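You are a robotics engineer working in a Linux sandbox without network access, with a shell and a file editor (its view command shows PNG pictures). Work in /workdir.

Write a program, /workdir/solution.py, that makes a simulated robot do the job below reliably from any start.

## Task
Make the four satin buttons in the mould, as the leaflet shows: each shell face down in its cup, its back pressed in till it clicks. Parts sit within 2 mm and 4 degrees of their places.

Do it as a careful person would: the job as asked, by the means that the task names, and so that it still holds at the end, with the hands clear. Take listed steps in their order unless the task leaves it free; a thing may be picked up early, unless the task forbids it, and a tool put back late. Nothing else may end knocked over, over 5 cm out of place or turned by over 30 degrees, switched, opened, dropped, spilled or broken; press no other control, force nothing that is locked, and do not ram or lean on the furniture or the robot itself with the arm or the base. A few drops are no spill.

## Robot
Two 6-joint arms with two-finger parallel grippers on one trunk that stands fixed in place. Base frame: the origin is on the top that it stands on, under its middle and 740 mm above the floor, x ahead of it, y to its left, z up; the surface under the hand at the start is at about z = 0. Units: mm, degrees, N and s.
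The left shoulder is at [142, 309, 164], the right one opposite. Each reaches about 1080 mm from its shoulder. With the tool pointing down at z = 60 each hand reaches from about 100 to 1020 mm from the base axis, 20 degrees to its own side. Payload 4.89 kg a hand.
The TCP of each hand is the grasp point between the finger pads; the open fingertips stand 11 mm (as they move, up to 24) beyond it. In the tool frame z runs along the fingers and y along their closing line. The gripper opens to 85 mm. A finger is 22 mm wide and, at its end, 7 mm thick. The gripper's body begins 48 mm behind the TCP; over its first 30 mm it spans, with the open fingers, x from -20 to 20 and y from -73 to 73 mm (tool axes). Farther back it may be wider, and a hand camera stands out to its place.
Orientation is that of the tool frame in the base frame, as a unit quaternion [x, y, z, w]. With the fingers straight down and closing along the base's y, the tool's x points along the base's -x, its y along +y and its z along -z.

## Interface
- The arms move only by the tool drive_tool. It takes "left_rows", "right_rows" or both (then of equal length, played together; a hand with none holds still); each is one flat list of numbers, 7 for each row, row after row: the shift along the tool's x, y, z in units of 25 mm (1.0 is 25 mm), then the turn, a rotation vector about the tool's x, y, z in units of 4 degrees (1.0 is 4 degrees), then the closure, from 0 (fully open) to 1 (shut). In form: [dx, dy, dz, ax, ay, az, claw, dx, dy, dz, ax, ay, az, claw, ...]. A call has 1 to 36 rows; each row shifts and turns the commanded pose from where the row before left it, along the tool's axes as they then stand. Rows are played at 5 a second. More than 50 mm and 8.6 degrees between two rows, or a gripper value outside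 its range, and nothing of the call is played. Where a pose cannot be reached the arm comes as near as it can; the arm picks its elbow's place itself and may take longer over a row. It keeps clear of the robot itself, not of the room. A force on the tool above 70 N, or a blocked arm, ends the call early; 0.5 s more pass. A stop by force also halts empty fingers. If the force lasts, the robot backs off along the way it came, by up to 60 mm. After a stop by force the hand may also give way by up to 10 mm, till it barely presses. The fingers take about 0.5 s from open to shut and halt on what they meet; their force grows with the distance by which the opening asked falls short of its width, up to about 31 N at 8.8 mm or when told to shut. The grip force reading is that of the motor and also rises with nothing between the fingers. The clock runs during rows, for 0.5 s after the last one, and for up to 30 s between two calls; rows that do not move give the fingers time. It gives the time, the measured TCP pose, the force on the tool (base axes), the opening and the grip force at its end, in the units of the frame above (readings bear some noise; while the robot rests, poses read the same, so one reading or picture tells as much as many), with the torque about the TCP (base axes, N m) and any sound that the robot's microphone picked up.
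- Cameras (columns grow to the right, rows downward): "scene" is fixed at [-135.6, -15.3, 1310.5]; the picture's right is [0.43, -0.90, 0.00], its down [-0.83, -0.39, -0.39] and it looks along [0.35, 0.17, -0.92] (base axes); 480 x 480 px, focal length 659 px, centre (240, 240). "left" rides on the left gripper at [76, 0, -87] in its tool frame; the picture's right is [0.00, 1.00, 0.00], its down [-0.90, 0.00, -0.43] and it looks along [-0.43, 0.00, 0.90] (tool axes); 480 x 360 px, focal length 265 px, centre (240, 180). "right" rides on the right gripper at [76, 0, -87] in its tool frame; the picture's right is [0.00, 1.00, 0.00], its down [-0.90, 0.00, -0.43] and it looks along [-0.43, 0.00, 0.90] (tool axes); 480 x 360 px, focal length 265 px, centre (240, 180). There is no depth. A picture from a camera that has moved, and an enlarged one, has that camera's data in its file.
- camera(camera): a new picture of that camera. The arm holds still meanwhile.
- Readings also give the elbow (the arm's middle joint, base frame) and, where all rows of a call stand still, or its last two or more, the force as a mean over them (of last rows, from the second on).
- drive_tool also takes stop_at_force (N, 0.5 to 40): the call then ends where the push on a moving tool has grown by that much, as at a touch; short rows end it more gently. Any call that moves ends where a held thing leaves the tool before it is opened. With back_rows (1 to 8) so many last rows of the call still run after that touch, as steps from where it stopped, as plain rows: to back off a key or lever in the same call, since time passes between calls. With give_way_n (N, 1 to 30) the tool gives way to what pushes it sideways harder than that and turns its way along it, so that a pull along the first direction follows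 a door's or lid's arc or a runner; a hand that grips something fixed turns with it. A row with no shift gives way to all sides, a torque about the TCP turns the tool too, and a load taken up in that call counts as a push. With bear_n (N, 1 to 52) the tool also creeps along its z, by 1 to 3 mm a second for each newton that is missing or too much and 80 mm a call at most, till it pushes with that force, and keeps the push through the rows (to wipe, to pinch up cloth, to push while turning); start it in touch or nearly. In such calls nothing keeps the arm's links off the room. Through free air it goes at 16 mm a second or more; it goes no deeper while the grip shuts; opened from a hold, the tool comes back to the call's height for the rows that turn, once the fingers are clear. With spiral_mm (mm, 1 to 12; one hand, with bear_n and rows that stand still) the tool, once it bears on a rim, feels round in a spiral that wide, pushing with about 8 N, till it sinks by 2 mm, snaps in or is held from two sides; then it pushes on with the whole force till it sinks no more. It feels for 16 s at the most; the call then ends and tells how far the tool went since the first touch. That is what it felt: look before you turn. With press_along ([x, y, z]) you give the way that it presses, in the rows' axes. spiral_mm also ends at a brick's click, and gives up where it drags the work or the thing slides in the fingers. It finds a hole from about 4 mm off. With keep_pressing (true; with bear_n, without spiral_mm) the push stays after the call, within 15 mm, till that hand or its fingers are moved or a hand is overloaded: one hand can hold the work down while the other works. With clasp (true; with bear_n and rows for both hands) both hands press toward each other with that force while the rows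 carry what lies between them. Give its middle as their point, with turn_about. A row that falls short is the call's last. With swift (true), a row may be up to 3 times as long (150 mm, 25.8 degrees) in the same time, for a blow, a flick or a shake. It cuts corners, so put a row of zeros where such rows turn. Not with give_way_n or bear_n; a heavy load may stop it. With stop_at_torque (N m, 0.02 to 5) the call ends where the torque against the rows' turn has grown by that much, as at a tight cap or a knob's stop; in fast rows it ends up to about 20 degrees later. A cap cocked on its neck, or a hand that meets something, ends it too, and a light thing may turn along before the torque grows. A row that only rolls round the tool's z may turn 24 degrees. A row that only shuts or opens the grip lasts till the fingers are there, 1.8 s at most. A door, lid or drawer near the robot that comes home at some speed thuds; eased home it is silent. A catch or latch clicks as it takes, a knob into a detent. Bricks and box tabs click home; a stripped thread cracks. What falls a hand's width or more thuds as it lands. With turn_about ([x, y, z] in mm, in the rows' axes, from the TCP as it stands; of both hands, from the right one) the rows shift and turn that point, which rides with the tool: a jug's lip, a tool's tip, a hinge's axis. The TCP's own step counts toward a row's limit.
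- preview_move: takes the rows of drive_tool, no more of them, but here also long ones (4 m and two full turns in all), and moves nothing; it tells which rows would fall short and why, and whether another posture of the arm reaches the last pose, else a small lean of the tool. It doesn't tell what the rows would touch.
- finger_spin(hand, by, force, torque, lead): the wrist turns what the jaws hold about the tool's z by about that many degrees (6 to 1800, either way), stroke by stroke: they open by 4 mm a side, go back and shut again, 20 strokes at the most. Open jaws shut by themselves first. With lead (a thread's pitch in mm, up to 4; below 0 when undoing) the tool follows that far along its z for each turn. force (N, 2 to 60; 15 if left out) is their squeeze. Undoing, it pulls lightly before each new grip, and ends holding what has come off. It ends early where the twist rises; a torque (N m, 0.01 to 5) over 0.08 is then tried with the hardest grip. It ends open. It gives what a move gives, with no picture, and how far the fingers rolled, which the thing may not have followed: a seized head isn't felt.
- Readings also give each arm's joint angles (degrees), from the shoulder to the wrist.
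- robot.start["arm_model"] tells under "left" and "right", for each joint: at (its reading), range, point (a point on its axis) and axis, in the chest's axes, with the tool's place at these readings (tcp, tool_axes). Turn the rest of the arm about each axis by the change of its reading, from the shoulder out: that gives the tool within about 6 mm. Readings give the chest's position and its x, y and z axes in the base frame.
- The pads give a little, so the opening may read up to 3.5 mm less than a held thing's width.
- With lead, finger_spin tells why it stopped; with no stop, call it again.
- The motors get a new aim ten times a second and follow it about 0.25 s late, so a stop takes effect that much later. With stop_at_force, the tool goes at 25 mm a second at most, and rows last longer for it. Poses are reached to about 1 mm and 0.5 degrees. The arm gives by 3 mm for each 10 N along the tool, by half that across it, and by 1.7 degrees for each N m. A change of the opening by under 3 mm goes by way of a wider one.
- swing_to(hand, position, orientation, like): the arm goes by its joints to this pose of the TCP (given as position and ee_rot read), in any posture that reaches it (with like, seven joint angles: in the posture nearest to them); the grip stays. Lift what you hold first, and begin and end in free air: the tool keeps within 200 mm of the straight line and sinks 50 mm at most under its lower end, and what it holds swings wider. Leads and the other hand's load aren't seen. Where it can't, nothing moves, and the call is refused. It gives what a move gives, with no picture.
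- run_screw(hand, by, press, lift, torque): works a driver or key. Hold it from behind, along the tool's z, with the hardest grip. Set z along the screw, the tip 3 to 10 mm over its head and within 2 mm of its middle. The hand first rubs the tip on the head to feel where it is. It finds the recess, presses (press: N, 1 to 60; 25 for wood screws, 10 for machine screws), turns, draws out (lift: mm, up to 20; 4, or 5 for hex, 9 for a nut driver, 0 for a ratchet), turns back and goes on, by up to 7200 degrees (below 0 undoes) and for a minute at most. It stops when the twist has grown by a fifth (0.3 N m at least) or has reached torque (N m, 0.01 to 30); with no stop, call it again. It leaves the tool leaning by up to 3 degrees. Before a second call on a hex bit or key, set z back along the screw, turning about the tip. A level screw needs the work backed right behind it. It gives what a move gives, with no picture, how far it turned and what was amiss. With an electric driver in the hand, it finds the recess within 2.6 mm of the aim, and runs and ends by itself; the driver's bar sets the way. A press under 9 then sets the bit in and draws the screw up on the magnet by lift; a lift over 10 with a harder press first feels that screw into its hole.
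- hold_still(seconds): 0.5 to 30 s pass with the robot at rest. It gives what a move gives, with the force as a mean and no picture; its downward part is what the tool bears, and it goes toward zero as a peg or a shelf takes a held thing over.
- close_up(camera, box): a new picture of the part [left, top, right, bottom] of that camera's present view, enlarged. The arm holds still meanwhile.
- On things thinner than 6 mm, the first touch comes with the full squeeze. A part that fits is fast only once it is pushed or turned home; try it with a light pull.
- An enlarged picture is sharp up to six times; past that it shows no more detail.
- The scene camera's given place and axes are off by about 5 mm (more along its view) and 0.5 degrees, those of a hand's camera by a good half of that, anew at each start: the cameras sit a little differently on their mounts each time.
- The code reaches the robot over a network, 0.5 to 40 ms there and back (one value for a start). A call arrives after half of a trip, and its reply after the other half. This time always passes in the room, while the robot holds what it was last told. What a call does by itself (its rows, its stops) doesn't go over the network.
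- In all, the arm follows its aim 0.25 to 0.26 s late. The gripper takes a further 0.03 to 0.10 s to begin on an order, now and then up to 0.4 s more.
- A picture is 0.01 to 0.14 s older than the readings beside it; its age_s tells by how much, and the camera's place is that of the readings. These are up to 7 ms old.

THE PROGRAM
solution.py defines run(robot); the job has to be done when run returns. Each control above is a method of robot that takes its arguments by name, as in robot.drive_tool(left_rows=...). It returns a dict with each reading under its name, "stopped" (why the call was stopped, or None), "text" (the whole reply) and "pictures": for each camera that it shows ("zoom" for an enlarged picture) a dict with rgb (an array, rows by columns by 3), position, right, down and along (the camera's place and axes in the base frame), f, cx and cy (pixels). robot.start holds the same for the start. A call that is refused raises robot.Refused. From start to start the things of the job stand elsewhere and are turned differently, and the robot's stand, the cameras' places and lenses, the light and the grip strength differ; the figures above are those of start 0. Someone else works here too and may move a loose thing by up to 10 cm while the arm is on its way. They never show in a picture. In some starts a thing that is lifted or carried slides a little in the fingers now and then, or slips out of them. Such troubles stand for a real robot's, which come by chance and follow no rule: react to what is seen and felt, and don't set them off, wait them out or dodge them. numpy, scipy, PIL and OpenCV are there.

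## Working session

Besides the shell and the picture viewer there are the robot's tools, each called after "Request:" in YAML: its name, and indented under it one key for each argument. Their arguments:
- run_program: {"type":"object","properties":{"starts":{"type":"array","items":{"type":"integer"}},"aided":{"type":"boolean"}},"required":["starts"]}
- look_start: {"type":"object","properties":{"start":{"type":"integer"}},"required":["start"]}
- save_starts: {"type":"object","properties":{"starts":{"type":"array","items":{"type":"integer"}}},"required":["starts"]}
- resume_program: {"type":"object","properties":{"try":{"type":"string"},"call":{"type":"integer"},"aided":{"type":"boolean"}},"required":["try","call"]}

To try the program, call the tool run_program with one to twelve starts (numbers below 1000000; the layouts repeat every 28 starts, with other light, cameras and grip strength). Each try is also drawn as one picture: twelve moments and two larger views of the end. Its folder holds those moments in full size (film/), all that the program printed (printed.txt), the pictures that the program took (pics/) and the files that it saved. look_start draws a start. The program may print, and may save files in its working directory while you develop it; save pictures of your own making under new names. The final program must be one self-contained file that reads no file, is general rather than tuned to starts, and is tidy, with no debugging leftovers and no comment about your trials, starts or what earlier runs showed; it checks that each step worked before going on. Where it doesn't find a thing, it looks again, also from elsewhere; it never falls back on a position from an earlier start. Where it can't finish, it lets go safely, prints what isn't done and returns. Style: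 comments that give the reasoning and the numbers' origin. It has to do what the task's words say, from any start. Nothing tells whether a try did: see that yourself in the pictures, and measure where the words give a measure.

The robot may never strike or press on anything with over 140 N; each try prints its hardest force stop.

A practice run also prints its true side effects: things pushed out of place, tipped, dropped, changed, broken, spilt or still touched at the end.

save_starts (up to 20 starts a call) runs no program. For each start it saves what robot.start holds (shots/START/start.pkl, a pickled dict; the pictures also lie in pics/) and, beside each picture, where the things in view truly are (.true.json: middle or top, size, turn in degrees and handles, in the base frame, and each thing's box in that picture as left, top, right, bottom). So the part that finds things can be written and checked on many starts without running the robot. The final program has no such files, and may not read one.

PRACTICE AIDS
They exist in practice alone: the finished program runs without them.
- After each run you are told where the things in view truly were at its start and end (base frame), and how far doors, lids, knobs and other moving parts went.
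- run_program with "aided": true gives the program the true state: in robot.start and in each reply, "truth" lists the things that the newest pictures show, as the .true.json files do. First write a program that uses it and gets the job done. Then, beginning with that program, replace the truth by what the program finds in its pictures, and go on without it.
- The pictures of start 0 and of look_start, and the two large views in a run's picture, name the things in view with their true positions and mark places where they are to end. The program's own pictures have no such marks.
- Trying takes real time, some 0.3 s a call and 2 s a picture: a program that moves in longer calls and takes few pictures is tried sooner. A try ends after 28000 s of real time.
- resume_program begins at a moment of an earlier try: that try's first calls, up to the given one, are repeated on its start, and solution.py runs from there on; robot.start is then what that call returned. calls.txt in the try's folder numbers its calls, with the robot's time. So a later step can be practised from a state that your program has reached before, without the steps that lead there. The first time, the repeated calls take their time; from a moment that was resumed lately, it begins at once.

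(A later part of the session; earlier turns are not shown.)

```bash
cd /workdir; cat src/a_head.py src/e_hand.py
```

```text
"""Make four satin-covered buttons in the mould, in the order of the leaflet:
two large shells, two small shells, two large backs, two small backs.

A hand's camera finds the mould, the leaflet and the parts, and the four cups
serve as its calibration target. Each part is measured again just before it is
taken, lowered into its place by feel, pressed flat and checked. After any step
that fails, the program looks over the table anew and does what is left.

Units are mm, degrees and N, in the base frame. A pose is (x, y, z, yaw) of a
hand that points straight down. At yaw 0 it closes along y and its camera is on
the robot's side.
"""

import itertools
from collections import Counter
from dataclasses import dataclass, field, replace

import cv2
import numpy as np
from scipy import ndimage, optimize
from scipy.spatial.transform import Rotation


# --- The things of the job ---------------------------------------------------
# Heights were felt with the fingertips, profiles measured in close-up pictures.

BOARD_TOP = 16.0
CUP_FLOOR = 18.0
CUP_RIM = 24.0
SHELL_HEIGHT = 11.0
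BACK_HEIGHT = 14.0
BUTTON_TOP = CUP_FLOOR + SHELL_HEIGHT   # a shell's rim, and flush with it the disc of its back
SHANK_RADIUS = 6.0
BOARD_HALF_SIZE = (119.0, 34.5)
MAST_FOOT_RADIUS, MAST_FOOT_HEIGHT = 48.0, 75.0     # the drum at the origin that bears the scene camera's mast


@dataclass(frozen=True)
class Kind:
    """A round thing. Rings are (radius, height over its foot) about its axis."""
    name: str
    radius: float
    colour: str
    outline: tuple              # the rings that make its silhouette
    inner: tuple = ()           # rings that show inside the silhouette
    top: float = 0.0            # height of its rim or disc over its foot
    width: float = 0.0          # where the fingers take it
    tip_height: float = 0.0     # of the fingertips over its foot, when they do
    grip: float = 0.0           # the opening that is asked for then
    press_height: float = 0.0   # over its foot, of where the fingertips press it home
    press_opening: float = 0.0
    press_force: float = 0.0


def shell_kind(name, radius, colour):
    # Satin clings to a pad's edge that digs into it. So the pads cover the whole
    # side, and squeeze with a third of their force. The shell then hangs 2 mm
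    # deep in its cup when the fingertips reach the cup's rim; they press it home by its own rim.
    return Kind(name, radius, colour, outline=((radius, 3.0), (radius, 9.8), (radius - 1.0, SHELL_HEIGHT)),
                inner=((radius - 5.2, 7.0),), top=SHELL_HEIGHT, width=2 * radius, tip_height=2.3,
                grip=2 * radius - 4, press_height=SHELL_HEIGHT, press_opening=2 * radius - 12, press_force=10.0)


def back_kind(name, radius):
    # Taken by the shank, with the fingertips just clear of the disc, and as firmly
    # as can be: it is pressed in from there, with about twice the force of its click.
    # Shut fingers then press on the shank's top, where they have no edge to catch on.
    # The disc's side mirrors the mat, so it is its top edge that shows.
    return Kind(name, radius, "metal", outline=((radius - 0.1, 3.3), (SHANK_RADIUS - 0.3, BACK_HEIGHT - 1.0)),
                top=4.0, width=2 * SHANK_RADIUS, tip_height=5.5,
                grip=0.0, press_height=BACK_HEIGHT - 0.4, press_opening=0.0, press_force=25.0)


def cup_kind(name, radius):
    return Kind(name, radius, "blue", outline=((radius, 0.5), (radius, 5.7)), top=CUP_RIM - BOARD_TOP)


LARGE_SHELL, SMALL_SHELL = shell_kind("large shell", 19.0, "black"), shell_kind("small shell", 14.5, "ivory")
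LARGE_BACK, SMALL_BACK = back_kind("large back", 16.5), back_kind("small back", 12.0)
LARGE_CUP, SMALL_CUP = cup_kind("large cup", 24.5), cup_kind("small cup", 20.0)
TAB = Kind("tab", 11.5, "metal", outline=(), top=5.0)     # two of them screw the board down, at its ends
SHELL_FOR = {LARGE_CUP: LARGE_SHELL, SMALL_CUP: SMALL_SHELL}
BACK_FOR = {LARGE_CUP: LARGE_BACK, SMALL_CUP: SMALL_BACK}
SHELLS, BACKS = tuple(SHELL_FOR.values()), tuple(BACK_FOR.values())


@dataclass(eq=False)
class Thing:
    kind: Kind
    foot: np.ndarray        # middle of its underside
    holds: list = field(default_factory=list)   # for a cup: the kinds now in it

    def seat(self, kind):
        """For a cup: where the foot of a part belongs."""
        return np.append(self.foot[:2], BUTTON_TOP - kind.top)


class Stuck(Exception):
    """A step that could not be done."""


def unit(degrees):
    angle = np.radians(degrees)
    return np.stack([np.cos(angle), np.sin(angle)], -1)


def bearing(vector):
    return np.degrees(np.arctan2(vector[..., 1], vector[..., 0]))


def distance(a, b):
    """Distance as seen from above."""
    return float(np.hypot(a[0] - b[0], a[1] - b[1]))


# --- One hand ----------------------------------------------------------------

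ROW_MM, ROW_DEGREES, ROWS_A_CALL = 45.0, 8.0, 36    # just within drive_tool's limits
TOUCH = 4.0     # well above the force reading's noise of about 0.5 N


class Hand:
    """An arm with its gripper and camera. It always points straight down."""

    def __init__(self, robot, name):
        self.robot, self.name, self.reading = robot, name, robot.start
        self.arm = Arm(name, robot.start["arm_model"][name], np.array(robot.start["chest position"]))
        self.opening = 85.0         # as asked; `width` is what the fingers read
        picture = robot.start["pictures"][name]
        place = [(picture["position"] - self.position) @ picture[key] for key in ("right", "down", "along")]
        self.mount, self.calibrated = np.append(place, np.zeros(3)), False
        self.grey = None
        self.clicked = False
        # The robot adds each row to the pose it was last told, so that pose is tracked.
        self.aim = np.zeros(4)
        self.aim = self.pose
        self.first_axes = self.axes

    @property
    def position(self):
        return np.array(self.reading[self.name + "_position"])

    @property
    def axes(self):
        return Rotation.from_quat(self.reading[self.name + "_ee_rot"]).as_matrix()

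    @property
    def pose(self):
        turned = bearing(-self.axes[:, 0]) - self.aim[3]
        return np.append(self.position, self.aim[3] + (turned + 180) % 360 - 180)

    @property
    def width(self):
        return self.reading[self.name + "_grip_width"]

    @property
    def holding(self):
        return self.width > self.opening + 1.8

    @property
    def push(self):
        """How hard the hand presses down."""
        return self.reading[self.name + "_wrist_force"][2]

    def rows(self, start, goal, row_mm=ROW_MM, row_degrees=ROW_DEGREES):
        span = goal - start
        count = 1 + int(max(np.linalg.norm(span[:3]) / row_mm, abs(span[3]) / row_degrees))
        step = span / count
        return [[*step[:3] @ tool_axes(start[3] + k * step[3]) / 25, 0.0, 0.0, -step[3] / 4,
                 closure_for(self.opening)] for k in range(count)]

    def as_argument(self, rows):
        return {self.name + "_rows": [float(value) for row in rows for value in row]}

    def play(self, rows, **stops):
        self.reading = self.robot.drive_tool(**self.as_argument(rows), **stops)
        sounds = [line for line in self.reading["text"].splitlines() if line.startswith("heard")]
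        self.clicked |= any("snap" in line or "click" in line for line in sounds)
        return not self.reading["stopped"]

    def move(self, *way, row_mm=ROW_MM, **stops):
        """Go through these poses. False if the robot ended the move early."""
        poses = np.array([self.aim, *way], float)
        rows = [row for a, b in zip(poses, poses[1:]) for row in self.rows(a, b, row_mm)]
        # The arm follows late and a picture is up to 0.14 s old: let it come to rest.
        rows += [[0.0] * 6 + [closure_for(self.opening)]] * 2
        # A stop can leave the hand leaning; less than a degree is the arm's own play.
        lean = Rotation.from_matrix(self.axes.T @ tool_axes(self.pose[3])).as_rotvec(degrees=True)[:2]
        if np.linalg.norm(lean) > 1.0:
            rows[0][3:5] = np.clip(lean, -2, 2) / 4
        for first in range(0, len(rows), ROWS_A_CALL):
            if not self.play(rows[first:first + ROWS_A_CALL], **stops):
                self.aim = self.pose
                return False
        # Rounding adds up over many calls, so the tracked pose is drawn toward the measured one.
        self.aim = poses[-1].copy()
        self.aim += (self.pose - self.aim) / 4
        return True

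    def travel(self, *way, row_mm=ROW_MM):
        """A move that should meet nothing."""
        if not self.move(*way, row_mm=row_mm):
            raise Stuck(f"the {self.name} hand's move was {self.reading['stopped'].split(';')[0]}")

    def can_follow(self, *way):
        poses = np.array([self.aim, *way], float)
        rows = [row for a, b in zip(poses, poses[1:]) for row in self.rows(a, b, 300.0, 60.0)]
        return "fall short" not in self.robot.preview_move(**self.as_argument(rows))["text"]

    def rise(self, z=TRAVEL_Z):
        if self.aim[2] < z - 3:
            self.travel((*self.aim[:2], z, self.aim[3]), row_mm=15.0)

    def set_opening(self, opening):
        self.opening = opening
        self.move(self.aim)

    def close_slowly(self, opening):
        """For a part that lies askew, and may wedge under the fingertips."""
        self.play([[0.0] * 6 + [closure_for(width)] for width in np.arange(self.opening, opening, -4.0)])
        self.set_opening(opening)

    def release(self, opening):
        """Let go bit by bit: a light part follows a finger that leaves it quickly."""
        self.play([[0.0] * 6 + [closure_for(self.width + gap)] for gap in (-4, -2, 0, 2, 4)])
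        self.set_opening(opening)

    def lower(self, place, step):
        """Bring the TCP down to a place; True if it touches something first.
        The joints' play lets one long move stray by 2 mm, so it goes in short
        steps, each of which takes back half of the miss that the readings show."""
        for _ in range(40):
            miss = place - self.position
            if miss[2] > -0.6:
                break
            shift = (*miss[:2] / 2, max(miss[2], -step), 0.0)
            if not self.move(self.aim + shift, row_mm=step + 1, stop_at_force=TOUCH) or self.push > TOUCH:
                return True
        return False

    def press(self, force):
        """Go on down till the push has grown to this force; False if it doesn't."""
        # The arm itself gives by 0.3 mm for each newton. Slow rows keep the overshoot to some 4 N.
        return not self.move(self.aim - (0, 0, 8 + 0.3 * force, 0), row_mm=1.0, stop_at_force=force)

    def view(self, picture):
        return View(picture, (self.position, self.axes, self.width), self.mount)

    def look(self):
        return self.view(self.robot.camera(camera=self.name)["pictures"][self.name])

    def outlook(self):
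        """The geometry of the camera's present view, without a new picture."""
        first = self.robot.start["pictures"][self.name]
        turn = self.axes @ self.first_axes.T
        return self.view({**first, **{key: turn @ first[key] for key in ("right", "down", "along")}})

    def look_at(self, point, radius):
        """A close-up of so many mm round a point; six times is the sharpest."""
        view = self.outlook()
        half = np.clip(radius / view.mm_per_pixel(point), 30, 179) * np.array([4 / 3, 1])
        middle = np.clip(view.pixels(point), half, view.size - half)
        box = [int(value) for value in np.concatenate([middle - half, middle + half])]
        return self.view(self.robot.close_up(camera=self.name, box=box)["pictures"]["zoom"])
```

```bash
cd /workdir; cat src/f_job.py
```

```text
# --- The job -----------------------------------------------------------------

MIDDLE = np.array([290.0, 100.0])       # of the work area
SURVEY_Z = 340.0                        # the fingertips are then 50 mm over the leaflet
PARKING = {"left": 150.0, "right": -10.0}   # bearings from their bases that leave the other arm its room
TRIES = 6                               # in a row that get no further, before giving up


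class Job:
    """One hand works at a time, while the other is parked."""

    def __init__(self, robot):
        self.robot = robot
        self.hands = [Hand(robot, name) for name in ("right", "left")]
        self.table = Table({hand.name: hand.arm for hand in self.hands})
        self.hand = None
        self.failed_yaws = []       # of the grips that came to nothing since the last good one
        self.taken_from = []        # where parts were picked up

    # Moving about.

    def swing(self, hand, place, yaw):
        """Go round the arm's base to a place, over everything."""
        base = hand.arm.base[:2]
        ends = [(np.linalg.norm(at - base), bearing(at - base), turn)
                for at, turn in ((hand.aim[:2], hand.aim[3]), (place, yaw))]
        way = [(*base + reach * unit(angle), HIGH_Z, turn) for reach, angle, turn in np.linspace(*ends, 9)]
        if not hand.move(*way):
            raise Stuck(f"the {hand.name} arm was stopped on its way")

    def park(self, hand):
        self.swing(hand, hand.arm.base[:2] + 480 * unit(PARKING[hand.name]), PARKING[hand.name])

    def withdraw(self):
        if not self.go(*MIDDLE, HIGH_Z, self.hand.arm.heading(MIDDLE)):
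            raise Stuck(f"the {self.hand.name} arm has no clear way up")

    def use(self, hand):
        """Make this the working hand."""
        if hand is not self.hand:
            if self.hand:
                self.withdraw()
                self.park(self.hand)
            self.swing(hand, MIDDLE, hand.arm.heading(MIDDLE))
            self.hand = hand
        if self.table.cups and not hand.calibrated:
            self.calibrate()

    def go(self, *goal, opening=None):
        """Move the working hand; its fingers, if empty, take up a new opening
        on the way. False, and no move, if there is no clear way."""
        hand = self.hand
        if opening is None or hand.holding:
            opening = hand.opening
        way = self.table.route(hand.arm, hand.aim, np.array(goal, float), opening)
        if not way or not hand.can_follow(*way):
            return False
        hand.opening = opening
        hand.travel(*way)
        return True

    def approach(self, hands, place, tip_z, opening, z=TRAVEL_Z):
        """Bring a hand over a place at height z, turned so that it has most room. tip_z(yaw) is
        how low its fingertips are to go there; the lower the better."""
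        options = []
        for hand in hands:
            for yaw in hand.arm.yaws(place):
                tip = tip_z(yaw)
                poses = np.array([(*place[:2], tip + fingertips(opening), yaw), (*place[:2], z, yaw)])
                room = self.table.way_clearance(hand.arm, poses, opening)
                # More than 12 mm to spare isn't worth a turn, nor a little more a change of hands.
                cost = (abs(yaw - hand.aim[3]) / 100 if hand is self.hand else 8.0) - min(room, 12.0)
                cost += 10 * sum(abs((yaw - other + 90) % 180 - 90) < 20 for other in self.failed_yaws)
                cost += 0 if in_sight(place, poses) else 15
                if room > 0:
                    options.append((cost + 3 * tip + self.table.crowding(place, yaw, opening, tip), hand, yaw))
        for _, hand, yaw in sorted(options, key=lambda option: option[0]):
            self.use(hand)
            if self.go(*place[:2], z, yaw, opening=opening):
                dbg(" approach", hand.name, round(yaw))
                return hand, yaw
        raise Stuck(f"no hand has room at {np.round(place[:2])}")

    # Looking.

    def overviews(self):
        """Pictures of the work area, taken as they are asked for. The first three, along
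        the table, cover it. The others look across it, outward and then inward."""
        side = self.hand.arm.side
        poses = [(0, side * y, -90 * side) for y in (234, -6, -246)]
        poses += [(-20, -200, 0), (-20, 200, 0), (60, 200, -180 * side), (60, -200, -180 * side)]
        for x, y, yaw in poses:
            if self.go(*MIDDLE + (x, y), SURVEY_Z, yaw):
                yield self.hand.look()

    def look_down(self, place):
        """A close-up from nearly straight above, where a thing's height matters
        little and the fingers hide nothing; None if the hand can't get there."""
        hand = self.hand
        for yaw in sorted(hand.arm.yaws(place), key=lambda yaw: abs(yaw - hand.aim[3])):
            poses = np.array([[*place[:2] + 45 * unit(yaw), 110.0, yaw]])
            room = self.table.clearance(hand.arm, poses, hand.opening)[0]
            if room > 0 and in_sight(place, poses) and self.go(*poses[0]):
                return hand.look_at(place, 55)
        return None

    def measure_from_above(self, kind, guess):
        view = self.look_down(guess)
        return view and measure(view, self.hand.grey, kind, guess, 4.0)

    def survey(self):
        """Find the mould and the leaflet, with more pictures if the first three don't do."""
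        hand, table, overviews = self.hand, self.table, self.overviews()
        views = list(itertools.islice(overviews, 2))
        for view in overviews:
            views.append(view)
            hand.grey = grey_of(views)
            cups, table.leaflet = find_cups(views, hand.grey), find_leaflet(views, hand.grey)
            if cups and table.leaflet:
                table.cups = cups
                return
        raise Stuck("the mould or the leaflet was not found")

    def calibrate(self):
        """Measure the cups, and with them how this hand's camera sits on its mount."""
        hand, views = self.hand, []
        middle, heading = self.table.mould()
        ahead = hand.arm.heading(middle)
        across = ahead + (heading - ahead) % 180 - 90
        for heights in ((200.0, TRAVEL_Z), (160.0, 110.0)):
            for yaw, z in itertools.product((across, across - 180 * np.sign(across - ahead)), heights):
                # With the fingers just past the row, the camera has all four cups.
                if self.go(*middle + 25 * unit(yaw), z, yaw):
                    views.append(hand.look())
            found = calibrate(views, self.table.cups, hand.mount)
            if found:
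                hand.mount, hand.calibrated, hand.grey = found[0], True, grey_of(views)
                for cup, foot in zip(self.table.cups, found[1]):
                    cup.foot = foot
                return
        raise Stuck("the cups could not be measured")

    def search(self, thorough):
        """Note anew the parts that lie level on the mat, till none is missing. A thorough
        search also looks into faint and half-hidden spots. Returns the overviews."""
        hand, table, views = self.hand, self.table, []
        table.parts.clear()
        for view in self.overviews():
            views.append(view)
            for cup in table.cups:
                if is_empty(view, hand.grey, cup):
                    cup.holds.clear()
            for score, spot in round_spots(view, hand.grey, 0.4):
                known = any(distance(spot, part.foot) < 15 for part in table.parts)
                on_mould = table.beside_mould(view.on_plane(view.pixels(spot), BOARD_TOP + 7)) < 2
                if known or on_mould or table.leaflet.hides(view, spot) or not is_on_mat(view, hand.grey, spot):
                    continue
                if table.missing() and (thorough or score > 0.6 and in_plain_view(view, spot)):
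                    part = identify(hand.look_at(spot + 5 * UP, 35), hand.grey, spot, 10.0 if thorough else 6.0)
                    dbg("spot", thorough, round(score, 2), spot[:2], part and (part.kind.name, part.foot.round(1)), truth(hand, spot))
                    if part and part.kind in table.missing():
                        table.parts.append(part)
            if not table.missing():
                break
        return views

    def find_stray(self, kind, views):
        """A missing part that lies on the mould, askew or on another, or None."""
        hand, table = self.hand, self.table
        # A back in its shell doesn't show as a spot of its own.
        waiting = [cup for cup, wanted in table.steps_left() if wanted is kind and cup.holds]
        for cup in waiting:
            foot = self.measure_from_above(kind, cup.seat(kind))
            if foot is not None:
                return Thing(kind, foot)

        def likely(view, spot):
            # It can only have fallen near the way that it was carried; what lies farther off is something else.
            on_way = any(to_segment(spot[:2], at[:2], table.mould()[0]) < 90 for at in self.taken_from)
            near = table.beside_mould(spot) < 90 or on_way and is_on_mat(view, hand.grey, spot)
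            return near and in_plain_view(view, spot) and not table.leaflet.hides(view, spot)

        known = table.tabs() + table.all_parts()
        spots = sorted(((score, spot) for view in views for score, spot in round_spots(view, hand.grey, 0.2, known)
                        if likely(view, spot)), key=lambda spot: -spot[0])
        places = []
        for place in [spot for _, spot in spots[:12]] + [cup.foot for cup in waiting]:
            if all(distance(place, other) > 20 for other in places):
                places.append(place)
        return self.find_near(kind, places)

    def find_near(self, kind, places):
        """A part that lies near one of these places, however it lies, or None."""
        hand, table = self.hand, self.table

        def match(place):
            place = np.append(place[:2], 26.0 if table.beside_mould(place) < 0 else 10.0)
            view = self.look_down(place)
            dbg("match", kind.name, place.round(), view and best_match(view, hand.grey, kind, place, table.lookalikes(kind)))
            return best_match(view, hand.grey, kind, place, table.lookalikes(kind)) if view else (0.0, place)

        for score, place in map(match, places):
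            # A part on its edge fills little more than half of its disc. The second look is from right over it.
            if score > 0.45:
                return Thing(kind, match(place)[1])
        return None

    def take_stock(self):
        """Find all loose parts, and bring those that have strayed to where they can be taken."""
        for thorough in (False, True, True):
            views = self.search(thorough)
            self.recover(next(filter(None, (self.find_stray(kind, views) for kind in self.table.missing())), None))
            if not self.table.missing():
                return

    # Handling.

    def pick(self, kind):
        """Take a part from the mat. Returns where its foot then is, in the tool frame."""
        part = next((part for part in self.table.parts if part.kind is kind), None)
        if not part:
            raise Stuck(f"no {kind.name} was found")
        grip_z = kind.tip_height + fingertips(kind.width)
        dbg("pick", kind.name, part.foot.round(1))
        self.table.parts.remove(part)
        hand, yaw = self.approach(self.hands, part.foot, lambda yaw: kind.tip_height, kind.width + 14)

        def locate(guess):
            seen = identify(hand.look_at(guess + 5 * UP, 35), hand.grey, guess, 7.0)
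            dbg(" seen", seen and (seen.kind.name, seen.foot.round(1)), truth(hand, guess))
            if not seen or seen.kind is not kind:
                # It has been moved, or only seemed from afar to lie level.
                hand.rise()
                self.recover(self.find_near(kind, [guess]))
                raise Stuck(f"a {kind.name} did not lie ready where it had been seen")
            return seen.foot

        # The last look is from where the fingertips are just higher than any part.
        foot = locate(part.foot)
        hand.travel((*foot[:2], grip_z + 17, yaw), row_mm=10.0)
        foot = locate(foot)
        self.failed_yaws.append(yaw)
        hand.opening = kind.width + 8       # wider was for the view alone
        if hand.lower(np.append(foot[:2], grip_z), 4.0):
            self.draw_out(Thing(kind, foot))
            raise Stuck(f"the fingers met something beside a {kind.name}")
        hand.set_opening(kind.grip)
        if abs(hand.width - kind.width) > 2.5:
            hand.release(kind.width + 8)
            raise Stuck(f"the fingers missed a {kind.name}")
        self.failed_yaws.clear()
        self.taken_from.append(foot)
        # The fingers centre it between them.
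        return (foot - hand.position) @ hand.axes * (1, 0, 1)

    def place(self, kind, hold, cup):
        """Put the held part into a cup, and press it home."""
        seat = cup.seat(kind)
        z = self.table.highest() + 8 + hold[2]
        self.hand.rise(z)
        hand, yaw = self.approach([self.hand], seat, lambda yaw: CUP_RIM, kind.width + 8, z)
        # From 12 mm up even a part that has slid in the fingers is clear of the rim.
        hand.travel((*(seat - hand.axes @ hold + 12 * UP), yaw), row_mm=8.0)
        if not hand.holding:
            raise Stuck(f"a {kind.name} slipped out of the fingers")
        held = hand.position + hand.axes @ hold
        if kind in SHELLS:
            # A shell shows well between the fingers. They hide too much of a back.
            foot = measure(hand.look_at(held + 7 * UP, 30), hand.grey, kind, held, 5.0)
            dbg(" hold", hold.round(1), "fit", foot is not None and ((foot - held) @ hand.axes).round(1), "w", hand.width, held_truth(hand, kind, hold))
            hold = hold if foot is None else (foot - hand.position) @ hand.axes
        else: hand.look_at(held + 7 * UP, 30); dbg(" hold", hold.round(1), "w", hand.width, held_truth(hand, kind, hold))

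        target = seat - hand.axes @ hold
        hand.clicked = False
        hand.lower(target - 2 * UP, 2.0)
        dbg(" down", (hand.position - target).round(1), hand.clicked, hand.width)
        if hand.holding and not hand.clicked:
            # A shell is 4 mm from home when the fingertips reach the rim. A back
            # that has missed the shell's mouth rests on its rim, also 4 mm up.
            short = hand.position[2] - target[2]
            if not -1.5 < short < (7.0 if kind in SHELLS else 3.3):
                cup.holds.clear()       # what is in the cup has to be looked at anew
                raise Stuck(f"a {kind.name} did not go into its place")
        if hand.holding and kind in BACKS:
            hand.press(kind.press_force)
            dbg(" pressed", (hand.position - target).round(1), hand.clicked)
        hand.release(kind.width + 8)

        self.press_flat(Thing(kind, seat), seat, yaw)
        if kind in BACKS and not hand.clicked:
            raise Stuck(f"a {kind.name} did not click")
        cup.holds.append(kind)

    def press_flat(self, part, seat, yaw):
        """A part may rest askew in its place; the fingertips on its top set it
        level. The height at which they end, good to 0.3 mm, tells that it is home."""
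        hand, kind = self.hand, part.kind
        home = seat + (kind.press_height + fingertips(kind.press_opening)) * UP
        hand.travel((*part.foot[:2], home[2] + 6, yaw), row_mm=10.0)
        hand.set_opening(kind.press_opening)
        if hand.holding:
            raise Stuck(f"a {kind.name} clings to the fingers")
        if hand.lower(np.append(part.foot[:2], home[2]), 2.0):
            # An edge that rests on the rim has to slide off it, and the pads draw it along.
            hand.move(hand.aim + (*(seat - part.foot)[:2], -1, 0), row_mm=1.0, stop_at_force=kind.press_force)
        flat = False
        for _ in range(3):
            if flat or hand.position[2] > home[2] + 4.5:    # higher up they would press on something else
                break
            hand.press(kind.press_force)
            dbg(" flat", kind.name, round(hand.position[2] - home[2], 1), hand.clicked, hand.push)
            flat = abs(hand.position[2] - home[2]) < 0.6
        if hand.holding:
            hand.release(hand.width + 8)
        hand.rise()
        foot = measure(hand.look_at(seat + 7 * UP, 35), hand.grey, kind, seat, 3.0)
        dbg(" placed", foot is not None and (foot - seat)[:2].round(1), truth(hand, seat))
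        if flat and foot is None:
            foot = self.measure_from_above(kind, seat)      # there the hand doesn't shade it
        if not flat or foot is None:
            raise Stuck(f"a {kind.name} does not lie flat in its place")

    def recover(self, stray):
        """Deal with a part that doesn't lie level on the mat, if one was found."""
        if stray and not self.settle(stray) and not self.retrieve(stray):
            self.draw_out(stray)

    def settle(self, stray):
        """Press a part home if it has fallen into a cup that waits for it. True if that worked."""
        for cup, kind in self.table.steps_left():
            if kind is stray.kind and distance(cup.foot, stray.foot) < 7:
                dbg("settle", kind.name, stray.foot.round(1), truth(self.hand, stray.foot))
                seat = cup.seat(kind)
                _, yaw = self.approach(self.hands, seat, lambda yaw: CUP_RIM, kind.press_opening)
                try:
                    self.press_flat(stray, seat, yaw)
                except Stuck as trouble:
                    print("Trouble:", trouble)
                    self.free_hand()
                    return False
                cup.holds.append(kind)
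                return True
        return False

    def retrieve(self, stray):
        """Take hold of a part however it lies, and lay it on the mat. True if that worked."""
        place, opening = self.bare_place(stray.foot), 2 * stray.kind.radius + 14

        def lowest(yaw):
            # The fingers must close over the cups, which are fixed, and over what they hold.
            return self.table.height_under(stray, yaw, opening) + 0.5

        dbg("retrieve", stray.kind.name, stray.foot.round(1), truth(self.hand, stray.foot))
        hand, yaw = self.approach(self.hands, stray.foot, lowest, opening)
        if hand.lower(np.append(stray.foot[:2], lowest(yaw) + fingertips(0.0)), 4.0):
            # The fingertips come forward as they close.
            hand.travel(hand.aim + (0, 0, fingertips(0.0) - fingertips(opening), 0))
        self.failed_yaws.append(yaw)
        # Gently first: a hard squeeze turns a leaning shell on its edge.
        hand.close_slowly(stray.kind.grip)
        if not hand.holding and hand.opening > 0:
            hand.close_slowly(0.0)
        dbg(" gripped", hand.width, round(hand.position[2] - fingertips(hand.width), 1))
        if not hand.holding or not hand.move(hand.aim + (0, 0, 8, 0), row_mm=2.0, stop_at_force=8.0):
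            hand.release(opening)
            return False
        self.failed_yaws.clear()
        hand.rise()
        self.set_down(place)
        return True

    def draw_out(self, part):
        """Where the fingers can't get round a part, they press on it, shut, and draw it into the open."""
        self.hand.rise()
        if any(distance(part.foot, cup.foot) < 8 for cup in self.table.cups):
            return
        dbg("draw", part.kind.name, part.foot.round(1), truth(self.hand, part.foot))
        hand, _ = self.approach(self.hands, part.foot, lambda yaw: 7.0, 0.0)
        if hand.lower(np.append(part.foot[:2], fingertips(0.0) + 2), 3.0):
            start = hand.aim - (0, 0, 2, 0)     # which makes a push of about 7 N
            ends = start + 35 * np.pad(SPOKES[::3], ((0, 0), (0, 1)))
            ends = ends[self.table.clearance(hand.arm, ends, 0.0) > 0]
            end = min(ends, default=start, key=lambda end: sum(
                self.table.crowding(point, 0.0, 0.0, 0.0) for point in np.linspace(start, end, 4)[:, :3]))
            hand.move(start, end, row_mm=4.0, stop_at_force=20.0)
        hand.rise()
        hand.look(); dbg(" drawn", hand.position.round(), truth(hand, hand.position, 50))

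    def bare_place(self, near):
        """A bare patch of mat beside the mould."""
        hand, table = self.hand, self.table
        middle, heading = table.mould()
        places = [np.append(middle + along * unit(heading) + aside * unit(heading + 90), 0.0)
                  for along in range(-120, 121, 40) for aside in (-130, -85, 85, 130)]
        for place in sorted(places, key=lambda place: distance(place, near)):
            if table.leaflet.gap(place) > 90 and all(distance(place, part.foot) > 55 for part in table.parts):
                view = self.look_down(place)
                if view and is_bare(view, hand.grey, place):
                    return place
        raise Stuck("there is no room to set a part down")

    def set_down(self, place):
        """Lower the held part, however it hangs, till it touches the mat, and let go."""
        floor = fingertips(0.0) + 1.0
        hand, yaw = self.approach([self.hand], place, lambda yaw: 1.0, self.hand.width + 12)
        for _ in range(3):
            hand.lower(np.append(place[:2], floor), 4.0)
            hand.release(hand.width + 12)
            # Shutting the fingers over it shakes off what clings to them, or shows it.
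            hand.travel((*place[:2], floor + 22, yaw), row_mm=10.0)
            hand.set_opening(0.0)
            if not hand.holding:
                break
        hand.rise()
        hand.look(); dbg(" set down", place, truth(hand, place, 40))

    def free_hand(self):
        self.hand.rise()
        if self.hand.holding:
            self.set_down(self.bare_place(self.hand.aim))

    # The whole of it.

    def inspect(self):
        """Work on one cup may have stirred the next, so each button is felt and looked at once more."""
        for cup in self.table.cups:
            kind = cup.holds.pop()
            if not self.settle(Thing(kind, cup.seat(kind))):
                raise Stuck("a button does not sit in its cup")

    def attempt(self):
        """Do what is left of the job."""
        if self.hand:
            self.free_hand()
        else:
            for hand in self.hands:
                hand.travel((*hand.aim[:2], HIGH_Z, hand.aim[3]))
            self.park(self.hands[1])
            self.use(self.hands[0])
        if not self.table.cups:
            self.survey()
        if not self.hand.calibrated:
            self.calibrate()
        self.take_stock()
        for cup, kind in self.table.steps_left():
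            self.place(kind, self.pick(kind), cup)
        self.inspect()

    def work(self):
        """Returns what kept the job from being done, or None."""
        tries, fewest_left = 0, np.inf
        while True:
            try:
                return self.attempt()
            except (Stuck, self.robot.Refused) as trouble:
                print("Trouble:", trouble)
                self.hand.look(); dbg("TROUBLE", trouble, self.hand.pose.round(1), self.hand.width, [t for t in truth(self.hand, self.hand.position, 200) if t[2] or t[1][2] > 8])
                left = len(self.table.steps_left()) if self.table.cups else np.inf
                tries, fewest_left = 1 if left < fewest_left else tries + 1, min(left, fewest_left)
                if tries >= TRIES:
                    return trouble

    def leave(self):
        try:
            self.free_hand()
            self.withdraw()
        except (Stuck, self.robot.Refused) as trouble:
            print("Could not withdraw:", trouble)


def run(robot):
    job = Job(robot)
    trouble = job.work()
    if job.hand:
        job.leave()
    if trouble:
        left = [kind.name for _, kind in job.table.steps_left()]
        print(f"Not done, because {trouble}. Still to go in: {', '.join(left) or 'not known'}.")
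    else:
        print("Four buttons are made.")
```

```bash
cd /workdir; cat src/b_view.py src/c_find.py
```

```text
# --- Measuring in pictures ---------------------------------------------------

def fingertips(opening):
    """How far the fingertips stand beyond the TCP; felt on the table."""
    return float(np.interp(opening, [0, 13, 30, 38, 47, 60, 85],
                           [23.9, 24.3, 23.7, 22.8, 21.5, 19.0, 10.9]))


class View:
    """A picture from a hand's camera. `gripper` is the TCP, the tool's axes and
    the opening at that moment. `mount` is the camera's place from the TCP and
    the error of its given axes (mm and degrees, both in those axes)."""

    def __init__(self, picture, gripper, mount):
        self.picture, self.gripper = picture, gripper
        axes = np.column_stack([picture["right"], picture["down"], picture["along"]])
        self.origin = gripper[0] + axes @ mount[:3]
        self.axes = axes @ Rotation.from_rotvec(mount[3:], degrees=True).as_matrix()
        self.centre = np.array([picture["cx"], picture["cy"]])
        self.size = np.array(picture["rgb"].shape[1::-1])

    def pixels(self, points):
        local = (points - self.origin) @ self.axes
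        return self.centre + self.picture["f"] * local[..., :2] / np.maximum(local[..., 2:], 1.0)

    def on_plane(self, pixels, z):
        rays = ((pixels - self.centre) / self.picture["f"]) @ self.axes[:, :2].T + self.axes[:, 2]
        return self.origin + rays * (z - self.origin[2]) / rays[..., 2:]

    def mm_per_pixel(self, point):
        return float(np.linalg.norm(point - self.origin)) / self.picture["f"]

    def shows(self, points):
        """Which points lie in the picture, and not behind the mast's foot or the fingers."""
        pixels = self.pixels(points)
        shown = np.all((pixels > 1) & (pixels < self.size - 1), axis=-1)
        for z in np.linspace(0, MAST_FOOT_HEIGHT, 4):
            passing = self.on_plane(pixels, np.maximum(z, points[..., 2:]))
            shown &= np.linalg.norm(passing[..., :2], axis=-1) > MAST_FOOT_RADIUS + 1
        tcp, axes, opening = self.gripper
        eye, points = (self.origin - tcp) @ axes, (points - tcp) @ axes
        # Follow each ray through slices of the fingers, from their tips back.
        # The pad is 22 by 7 mm; farther back the links spread to both sides.
        for back in (-1, 2, 5, 8, 12, 16, 20, 25, 30, 36, 43, 50, 58):
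            share = (fingertips(opening) - back - eye[2]) / np.maximum(points[..., 2] - eye[2], 1.0)
            x, y = (np.abs(eye[k] + share * (points[..., k] - eye[k])) for k in (0, 1))
            shown &= ~((share < 1) & (x < 13 + np.clip(back - 30, 0, 8))
                       & (y > opening / 2 - 1.5 - max(back - 43, 0))
                       & (y < opening / 2 + 10 + 0.7 * max(back - 8, 0)))
        return shown

    def colours(self, blur):
        """Log colours as (lightness, red - green, blue - green). In log terms
        a shadow or the exposure changes the first of them alone."""
        rgb = cv2.GaussianBlur(self.picture["rgb"].astype(np.float32), (0, 0), blur)
        red, green, blue = np.moveaxis(np.log(rgb + 10.0), -1, 0)
        return np.dstack([(red + green + blue) / 3, red - green, blue - green])

    def sample(self, image, points):
        # Pixel (0, 0) covers the square from 0 to 1, hence the half.
        pixels = (self.pixels(points) - 0.5).astype(np.float32)
        grid = pixels.reshape(-1, pixels.shape[-2], 2)
        values = cv2.remap(image, grid, None, cv2.INTER_LINEAR, borderMode=cv2.BORDER_REPLICATE)
        return values.reshape(points.shape[:-1] + (-1,))


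SPOKES = np.pad(unit(np.arange(0.0, 360.0, 5.0)), ((0, 0), (0, 1)))
UP = np.array([0.0, 0.0, 1.0])
# Hue counts more than lightness, so that a thing's edge wins over that of its shadow.
HUE_WEIGHTS = np.float32([1.0, 3.0, 3.0])


def edge_points(view, kind, foot):
    """Where a thing's edges lie, from its foot, and their outward directions."""
    radii, heights = np.array(kind.outline).T
    # Along each spoke the silhouette belongs to the ring that looks farthest out.
    reach = (SPOKES @ (foot - view.origin))[:, None] + radii
    ring = np.argmax(reach / (view.origin[2] - foot[2] - heights), axis=1)
    points = [SPOKES * radii[ring, None] + UP * heights[ring, None]]
    points += [SPOKES * radius + UP * height for radius, height in kind.inner]
    return np.vstack(points), np.tile(SPOKES, (len(points), 1))


def edge_strength(view, colours, points, outward, half_step):
    """Colour change across the points."""
    change = (view.sample(colours, points + half_step * outward)
              - view.sample(colours, points - half_step * outward))
    return np.linalg.norm(change * HUE_WEIGHTS, axis=-1)


def fit(view, kind, guess, search):
    """Find a thing of known shape and height within `search` mm of a guess.

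    Returns its foot, and the share of its edge points at which the picture
    bears it out.
    """
    pixel = view.mm_per_pixel(guess)
    colours = view.colours(max(0.6, 0.15 / pixel))
    points, outward = edge_points(view, kind, guess)
    seen = view.shows(guess + points)
    if seen.sum() < 8:
        return guess, 0.0
    points, outward = points[seen], outward[seen]

    # Roughly: the shift at which most points meet an edge, however strong.
    half_step = max(0.45, pixel)
    steps = np.arange(-search, search + 0.01, half_step)
    shifts = np.stack(np.meshgrid(steps, steps, [0.0]), -1).reshape(-1, 3)
    strength = edge_strength(view, colours, guess + shifts[:, None] + points, outward, half_step)
    foot = guess + shifts[np.argmax(np.mean(strength / (strength + 0.2), axis=1))]

    # Finely: least squares on the sharpest change along each spoke. The thing may
    # look a little too large or small; that must not pull its middle to one side.
    half_step = max(0.2, 0.7 * pixel)
    offsets = np.linspace(-4, 4, 33) * half_step
    effects = np.column_stack([outward[:, :2], np.ones(len(outward))])
    for _ in range(2):
        lines = foot + points + offsets[:, None, None] * outward
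        strength = edge_strength(view, colours, lines, outward, half_step)
        misses, sharp = offsets[strength.argmax(axis=0)], strength.max(axis=0) > 0.06
        change = np.zeros(3)
        for width in (4, 3, 2, 1.5, 1, 1, 1):
            rest = (misses - effects @ change) / half_step
            weighted = effects.T * sharp / (1 + (rest / width) ** 2) ** 2
            change = np.linalg.solve(weighted @ effects + np.diag([0.05, 0.05, 3.0]), weighted @ misses)
        foot = foot + np.append(change[:2], 0.0)
    return foot, float(np.mean(sharp & (np.abs(rest) < 1.5)))


# --- Finding things ----------------------------------------------------------

CELL = 2.0      # about one pixel of a picture from the survey height
# The work area as a grid: from the robot to past the leaflet, between the arms' bases and a little more.
GRID = np.stack(np.meshgrid(np.arange(-60, 640, CELL), np.arange(-340, 640, CELL), [0.0]), -1)[:, :, 0]
GREY_FROM_MAT = np.array([0.15, 0.04])  # paper and bare metal are this much redder and bluer than the mat


def grey_of(views):
    """The hue that grey has for this camera in this light. Most of the work area is bare mat."""
    points = GRID[::5, ::5]
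    hues = [view.sample(view.colours(1.0), points)[view.shows(points)][:, 1:] for view in views]
    return np.median(np.vstack(hues), axis=0) + GREY_FROM_MAT


def tones(view, grey, blur=1.0):
    """The picture as lightness, and how much redder and bluer than grey it is."""
    image = view.colours(blur) - np.float32([0.0, *grey])
    # Glare is clipped to white whatever the light's hue, and comes from bare metal.
    image[image[..., 0] > np.log(245), 1:] = 0.0
    return image


def find_cups(views, grey):
    """Four blue discs in a row, the two large ones first; or nothing."""
    discs = []
    points = GRID + (CUP_RIM - 3) * UP      # halfway up a cup's wall
    for view in views:
        hue = view.sample(tones(view, grey, 0.7), points)[..., 1:]
        shown = view.shows(points)
        labels, count = ndimage.label(ndimage.binary_fill_holes(hue[..., 1] - hue[..., 0] > 0.35) | ~shown)
        for label in range(1, count + 1):
            patch = points[labels == label]
            middle, radius = patch.mean(axis=0), CELL * np.sqrt(len(patch) / np.pi)
            is_round = np.linalg.norm(patch - middle, axis=1).max() < radius + 5
            if is_round and 17 < radius < 29 and all(distance(middle, other) > 20 for other, _ in discs):
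                discs.append((middle, radius))
    for row in itertools.permutations(discs, 4):
        # Their middles are 64, 58 and 54 mm apart.
        middles, radii = map(np.array, zip(*row))
        gaps = np.linalg.norm(np.diff(middles, axis=0), axis=1)
        straight = gaps.sum() - distance(middles[0], middles[-1]) < 2
        if straight and np.all((gaps > 45) & (gaps < 80)) and radii[:2].min() > radii[2:].max():
            return [Thing(kind, np.append(middle[:2], BOARD_TOP))
                    for kind, middle in zip((LARGE_CUP, LARGE_CUP, SMALL_CUP, SMALL_CUP), middles)]
    return []


@dataclass
class Leaflet:
    """An A3 card that leans back from its front edge onto a stand."""
    front: np.ndarray       # middle of the front edge
    heading: float          # direction in which it leans
    HALF_WIDTH, DEPTH, TOP_BACK, HEIGHT = 210.0, 195.0, 135.0, 265.0

    def gap(self, points):
        line = points[..., :2] - self.front
        back, aside = line @ unit(self.heading), np.abs(line @ unit(self.heading + 90)) - self.HALF_WIDTH
        slope = np.arctan2(self.HEIGHT, self.TOP_BACK)
        before = points[..., 2] * np.cos(slope) - back * np.sin(slope)
        around = np.maximum.reduce([before, back - self.DEPTH, points[..., 2] - self.HEIGHT])
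        both = (around > 0) & (aside > 0)
        return np.where(both, np.hypot(around, aside), np.maximum(around, aside))

    def hides(self, view, point):
        return self.gap(np.linspace(view.origin, point, 100)).min() < 3

    @classmethod
    def border(cls, places, inset):
        """Points along the card's front and sides, so far inside its edges,
        for each place (x and y of the front edge's middle, heading)."""
        side = cls.HALF_WIDTH - inset
        aside, up = np.array([(a, inset) for a in np.linspace(-side, side, 14)]
                             + [(a, b) for a in (-side, side) for b in np.linspace(25, 150, 5)]).T
        up = up / np.hypot(cls.TOP_BACK, cls.HEIGHT)
        level = (places[:, None, :2] + aside[:, None] * unit(places[:, None, 2] + 90)
                 + cls.TOP_BACK * up[:, None] * unit(places[:, None, 2]))
        return np.dstack([level, np.broadcast_to(cls.HEIGHT * up, level.shape[:2])])


def find_leaflet(views, grey):
    """The place at which the card's outline has paper inside it and none outside."""
    papers = []
    for view in views:
        pixels = np.stack(np.meshgrid(*map(np.arange, view.size)), -1) + 0.5
        paper = np.linalg.norm(tones(view, grey)[..., 1:], axis=-1) < 0.07
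        paper = np.where(view.shows(view.on_plane(pixels, 0.0)), paper, np.nan).astype(np.float32)
        papers.append(np.pad(paper[1:-1, 1:-1], 1, constant_values=np.nan))

    def best(middle, spread, step, inset):
        axes = [np.arange(m - s, m + s + 0.01, d) for m, s, d in zip(middle, spread, step)]
        places = np.stack(np.meshgrid(*axes), -1).reshape(-1, 3)
        inside, outside = Leaflet.border(places, inset), Leaflet.border(places, -inset)
        contrast = np.array([(view.sample(paper, inside) - view.sample(paper, outside))[..., 0]
                             for view, paper in zip(views, papers)])
        score = (np.nansum(contrast, axis=0) / np.maximum(np.isfinite(contrast).sum(axis=0), 1)).mean(axis=1)
        return places[score.argmax()], score.max()

    # It stands beyond the parts and faces the robot: a wide search there, then a fine one.
    place, score = best((460, 120, 0), (160, 400, 36), (10, 20, 4), 12.0)
    place, _ = best(place, (14, 24, 4), (2, 3, 1), 4.0)
    return Leaflet(place[:2], place[2]) if score > 0.4 else None


def uncovered(view, points, parts):
    """Which points of a level grid show, and are not covered by one of these parts."""
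    shown = view.shows(points)
    for part in parts:
        middle = view.on_plane(view.pixels(part.foot + part.kind.top * UP), points[0, 0, 2])
        shown &= np.linalg.norm(points - middle, axis=-1) > part.kind.radius + 1
    return shown


def round_spots(view, grey, least, known=()):
    """Scores and places of patches of a part's size and hue, the best first.
    The best score, 1, is for a filled disc with an empty ring round it."""
    points = GRID + 5 * UP
    _, red, blue = np.moveaxis(view.sample(tones(view, grey, 0.7), points), -1, 0)
    # Black, metal and ivory pass; the mat, the wood, the cups and yellow card don't.
    plain = ((np.abs(red) < 0.1) & (blue > -0.3) & (blue < 0.15) & uncovered(view, points, known)).astype(np.float32)
    spread = CELL * np.hypot(*np.mgrid[-14:15, -14:15])
    score = 0.0
    for part in SHELLS + BACKS:
        disc, ring = spread < part.radius - 1, np.abs(spread - part.radius - 5) < 2
        score = np.maximum(score, cv2.filter2D(plain, -1, disc / disc.sum() - ring / ring.sum()))
    score = ndimage.gaussian_filter(score, 1.0)
    peaks = (score == ndimage.maximum_filter(score, 13)) & (score > least)
    return sorted(zip(score[peaks], GRID[peaks]), key=lambda spot: -spot[0])


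def in_plain_view(view, spot):
    return view.shows(spot + 22 * SPOKES).mean() > 0.9


def coloured_like(colour, view, grey):
    """An image that is 1 where the picture has this colour."""
    lightness, red, blue = np.moveaxis(tones(view, grey), -1, 0)
    # Black satin is darker than the mat, the wood and the cups; the other parts are lighter.
    # Ivory has 0.08 or more less blue than grey has, metal no less.
    neutral = (np.abs(red) < 0.09) & (blue > -0.3) & (blue < 0.15)
    dark = lightness < np.median(lightness[~neutral] if (~neutral).any() else lightness) - 0.1
    match = {"black": dark, "ivory": ~dark & (blue < -0.04), "metal": ~dark & (blue >= -0.04)}[colour]
    return (neutral & match).astype(np.float32)


def measure(view, grey, kind, guess, search):
    """The foot of a part of this kind that lies level and right way up near a guess,
    or None. Half of its edge points have to agree; shadow and glare blur some of the rest."""
    foot, share = fit(view, kind, guess, search)
    image = coloured_like(kind.colour, view, grey)

    def coloured(radius, height):
        ring = foot + radius * SPOKES + height * UP
        shown = view.shows(ring)
        return view.sample(image, ring)[shown].sum() / max(shown.sum(), 1)

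    # A shell that lies face down has bare metal in its middle, not satin.
    face_up = kind in SHELLS and coloured(0.6 * (kind.radius - 9), 7.0) > 0.65
    return foot if share > 0.5 and coloured(kind.radius - 1.3, kind.top) > 0.4 and not face_up else None


def identify(view, grey, guess, search):
    """The part that lies near a guess, or None."""
    # Largest first: the rings inside a part can pass for a smaller one.
    for kind in sorted(SHELLS + BACKS, key=lambda kind: -kind.radius):
        foot = measure(view, grey, kind, guess, search)
        if foot is not None:
            return Thing(kind, foot)
    return None


def best_match(view, grey, kind, place, known):
    """How well the picture shows a patch of this kind's colours and size within 30 mm
    of a place, and where. That also finds a part that lies askew or on others.
    The score is the coloured share of the disc, less that of a ring round it."""
    steps = np.arange(-55.0, 56.0)
    points = place + np.stack(np.meshgrid(steps, steps, [0.0]), -1)[:, :, 0]
    image = np.maximum(coloured_like(kind.colour, view, grey), coloured_like("metal", view, grey))
    counted = uncovered(view, points, known).astype(np.float32)
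    coloured = view.sample(image, points)[..., 0] * counted
    spread = np.hypot(*np.mgrid[-25:26, -25:26]) - kind.radius
    disc, ring = (shape / shape.sum() for shape in (spread < -1, np.abs(spread - 4) < 2))
    # Up to half of the part may lie over or under a known thing.
    filled = cv2.filter2D(coloured, -1, disc) / np.maximum(cv2.filter2D(counted, -1, disc), 0.5)
    score = ndimage.gaussian_filter(filled - cv2.filter2D(coloured, -1, ring), 1.5)
    score[np.linalg.norm(points - place, axis=-1) > 30] = 0.0
    return float(score.max()), points[score >= score.max() - 0.05].mean(axis=0)


def hues_around(view, grey, place, radius):
    """Red and blue, from grey, all over a disc; nothing unless the whole of it shows."""
    points = place + np.linspace(0.2, 1.0, 5)[:, None, None] * radius * SPOKES
    return view.sample(tones(view, grey), points)[..., 1:].T if view.shows(points).all() else None


def is_bare(view, grey, place):
    hues = hues_around(view, grey, place, 30.0)
    return hues is not None and np.mean(np.linalg.norm(hues.T + GREY_FROM_MAT, axis=-1) < 0.09) > 0.97


def is_on_mat(view, grey, place):
    """Whether the mat shows on at least one side; the things on the side table have wood all round."""
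    hues = view.sample(tones(view, grey), place + 24 * SPOKES)[:, 1:]
    return np.mean(np.linalg.norm(hues + GREY_FROM_MAT, axis=-1) < 0.09) > 0.3


def is_empty(view, grey, cup):
    hues = hues_around(view, grey, np.append(cup.foot[:2], CUP_RIM), 10.0)
    return hues is not None and np.mean(hues[1] - hues[0] > 0.35) > 0.9


def calibrate(views, cups, given):
    """The camera's true mount and the cups' places, such that all views agree.
    Views from opposite sides and from two heights tell the two apart."""
    mount, feet = given, np.array([cup.foot for cup in cups])
    usual = np.array([3.0, 3.0, 3.0, 0.3, 0.3, 0.3])    # the mount's error as the manual gives it
    rim = (CUP_RIM - BOARD_TOP) * UP
    for search in (10.0, 3.0):
        sightings = []
        for view in views:
            view = View(view.picture, view.gripper, mount)
            for index, cup in enumerate(cups):
                foot, share = fit(view, cup.kind, feet[index], search)
                if share > 0.6 and view.shows(foot + cup.kind.radius * SPOKES).mean() > 0.7:
                    sightings.append((view, index, view.pixels(foot + rim)))
        if len(sightings) < 10:
            return None

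        def misses(unknown):
            places = unknown[6:].reshape(-1, 2)
            seen = [View(view.picture, view.gripper, unknown[:6]).on_plane(pixel, CUP_RIM)[:2] - places[index]
                    for view, index, pixel in sightings]
            return np.concatenate(seen + [0.2 * (unknown[:6] - given) / usual])

        result = optimize.least_squares(misses, np.append(mount, feet[:, :2]), loss="soft_l1", f_scale=0.3)
        mount, feet[:, :2] = result.x[:6], result.x[6:].reshape(-1, 2)
    scatter = np.sqrt(np.mean(result.fun[:-6] ** 2))
    dbg("calibrated", len(sightings), round(scatter, 2), mount.round(2), feet[:, :2].round(1).tolist())
    return (mount, feet) if scatter < 0.5 else None     # a quarter of the 2 mm that the job allows
```

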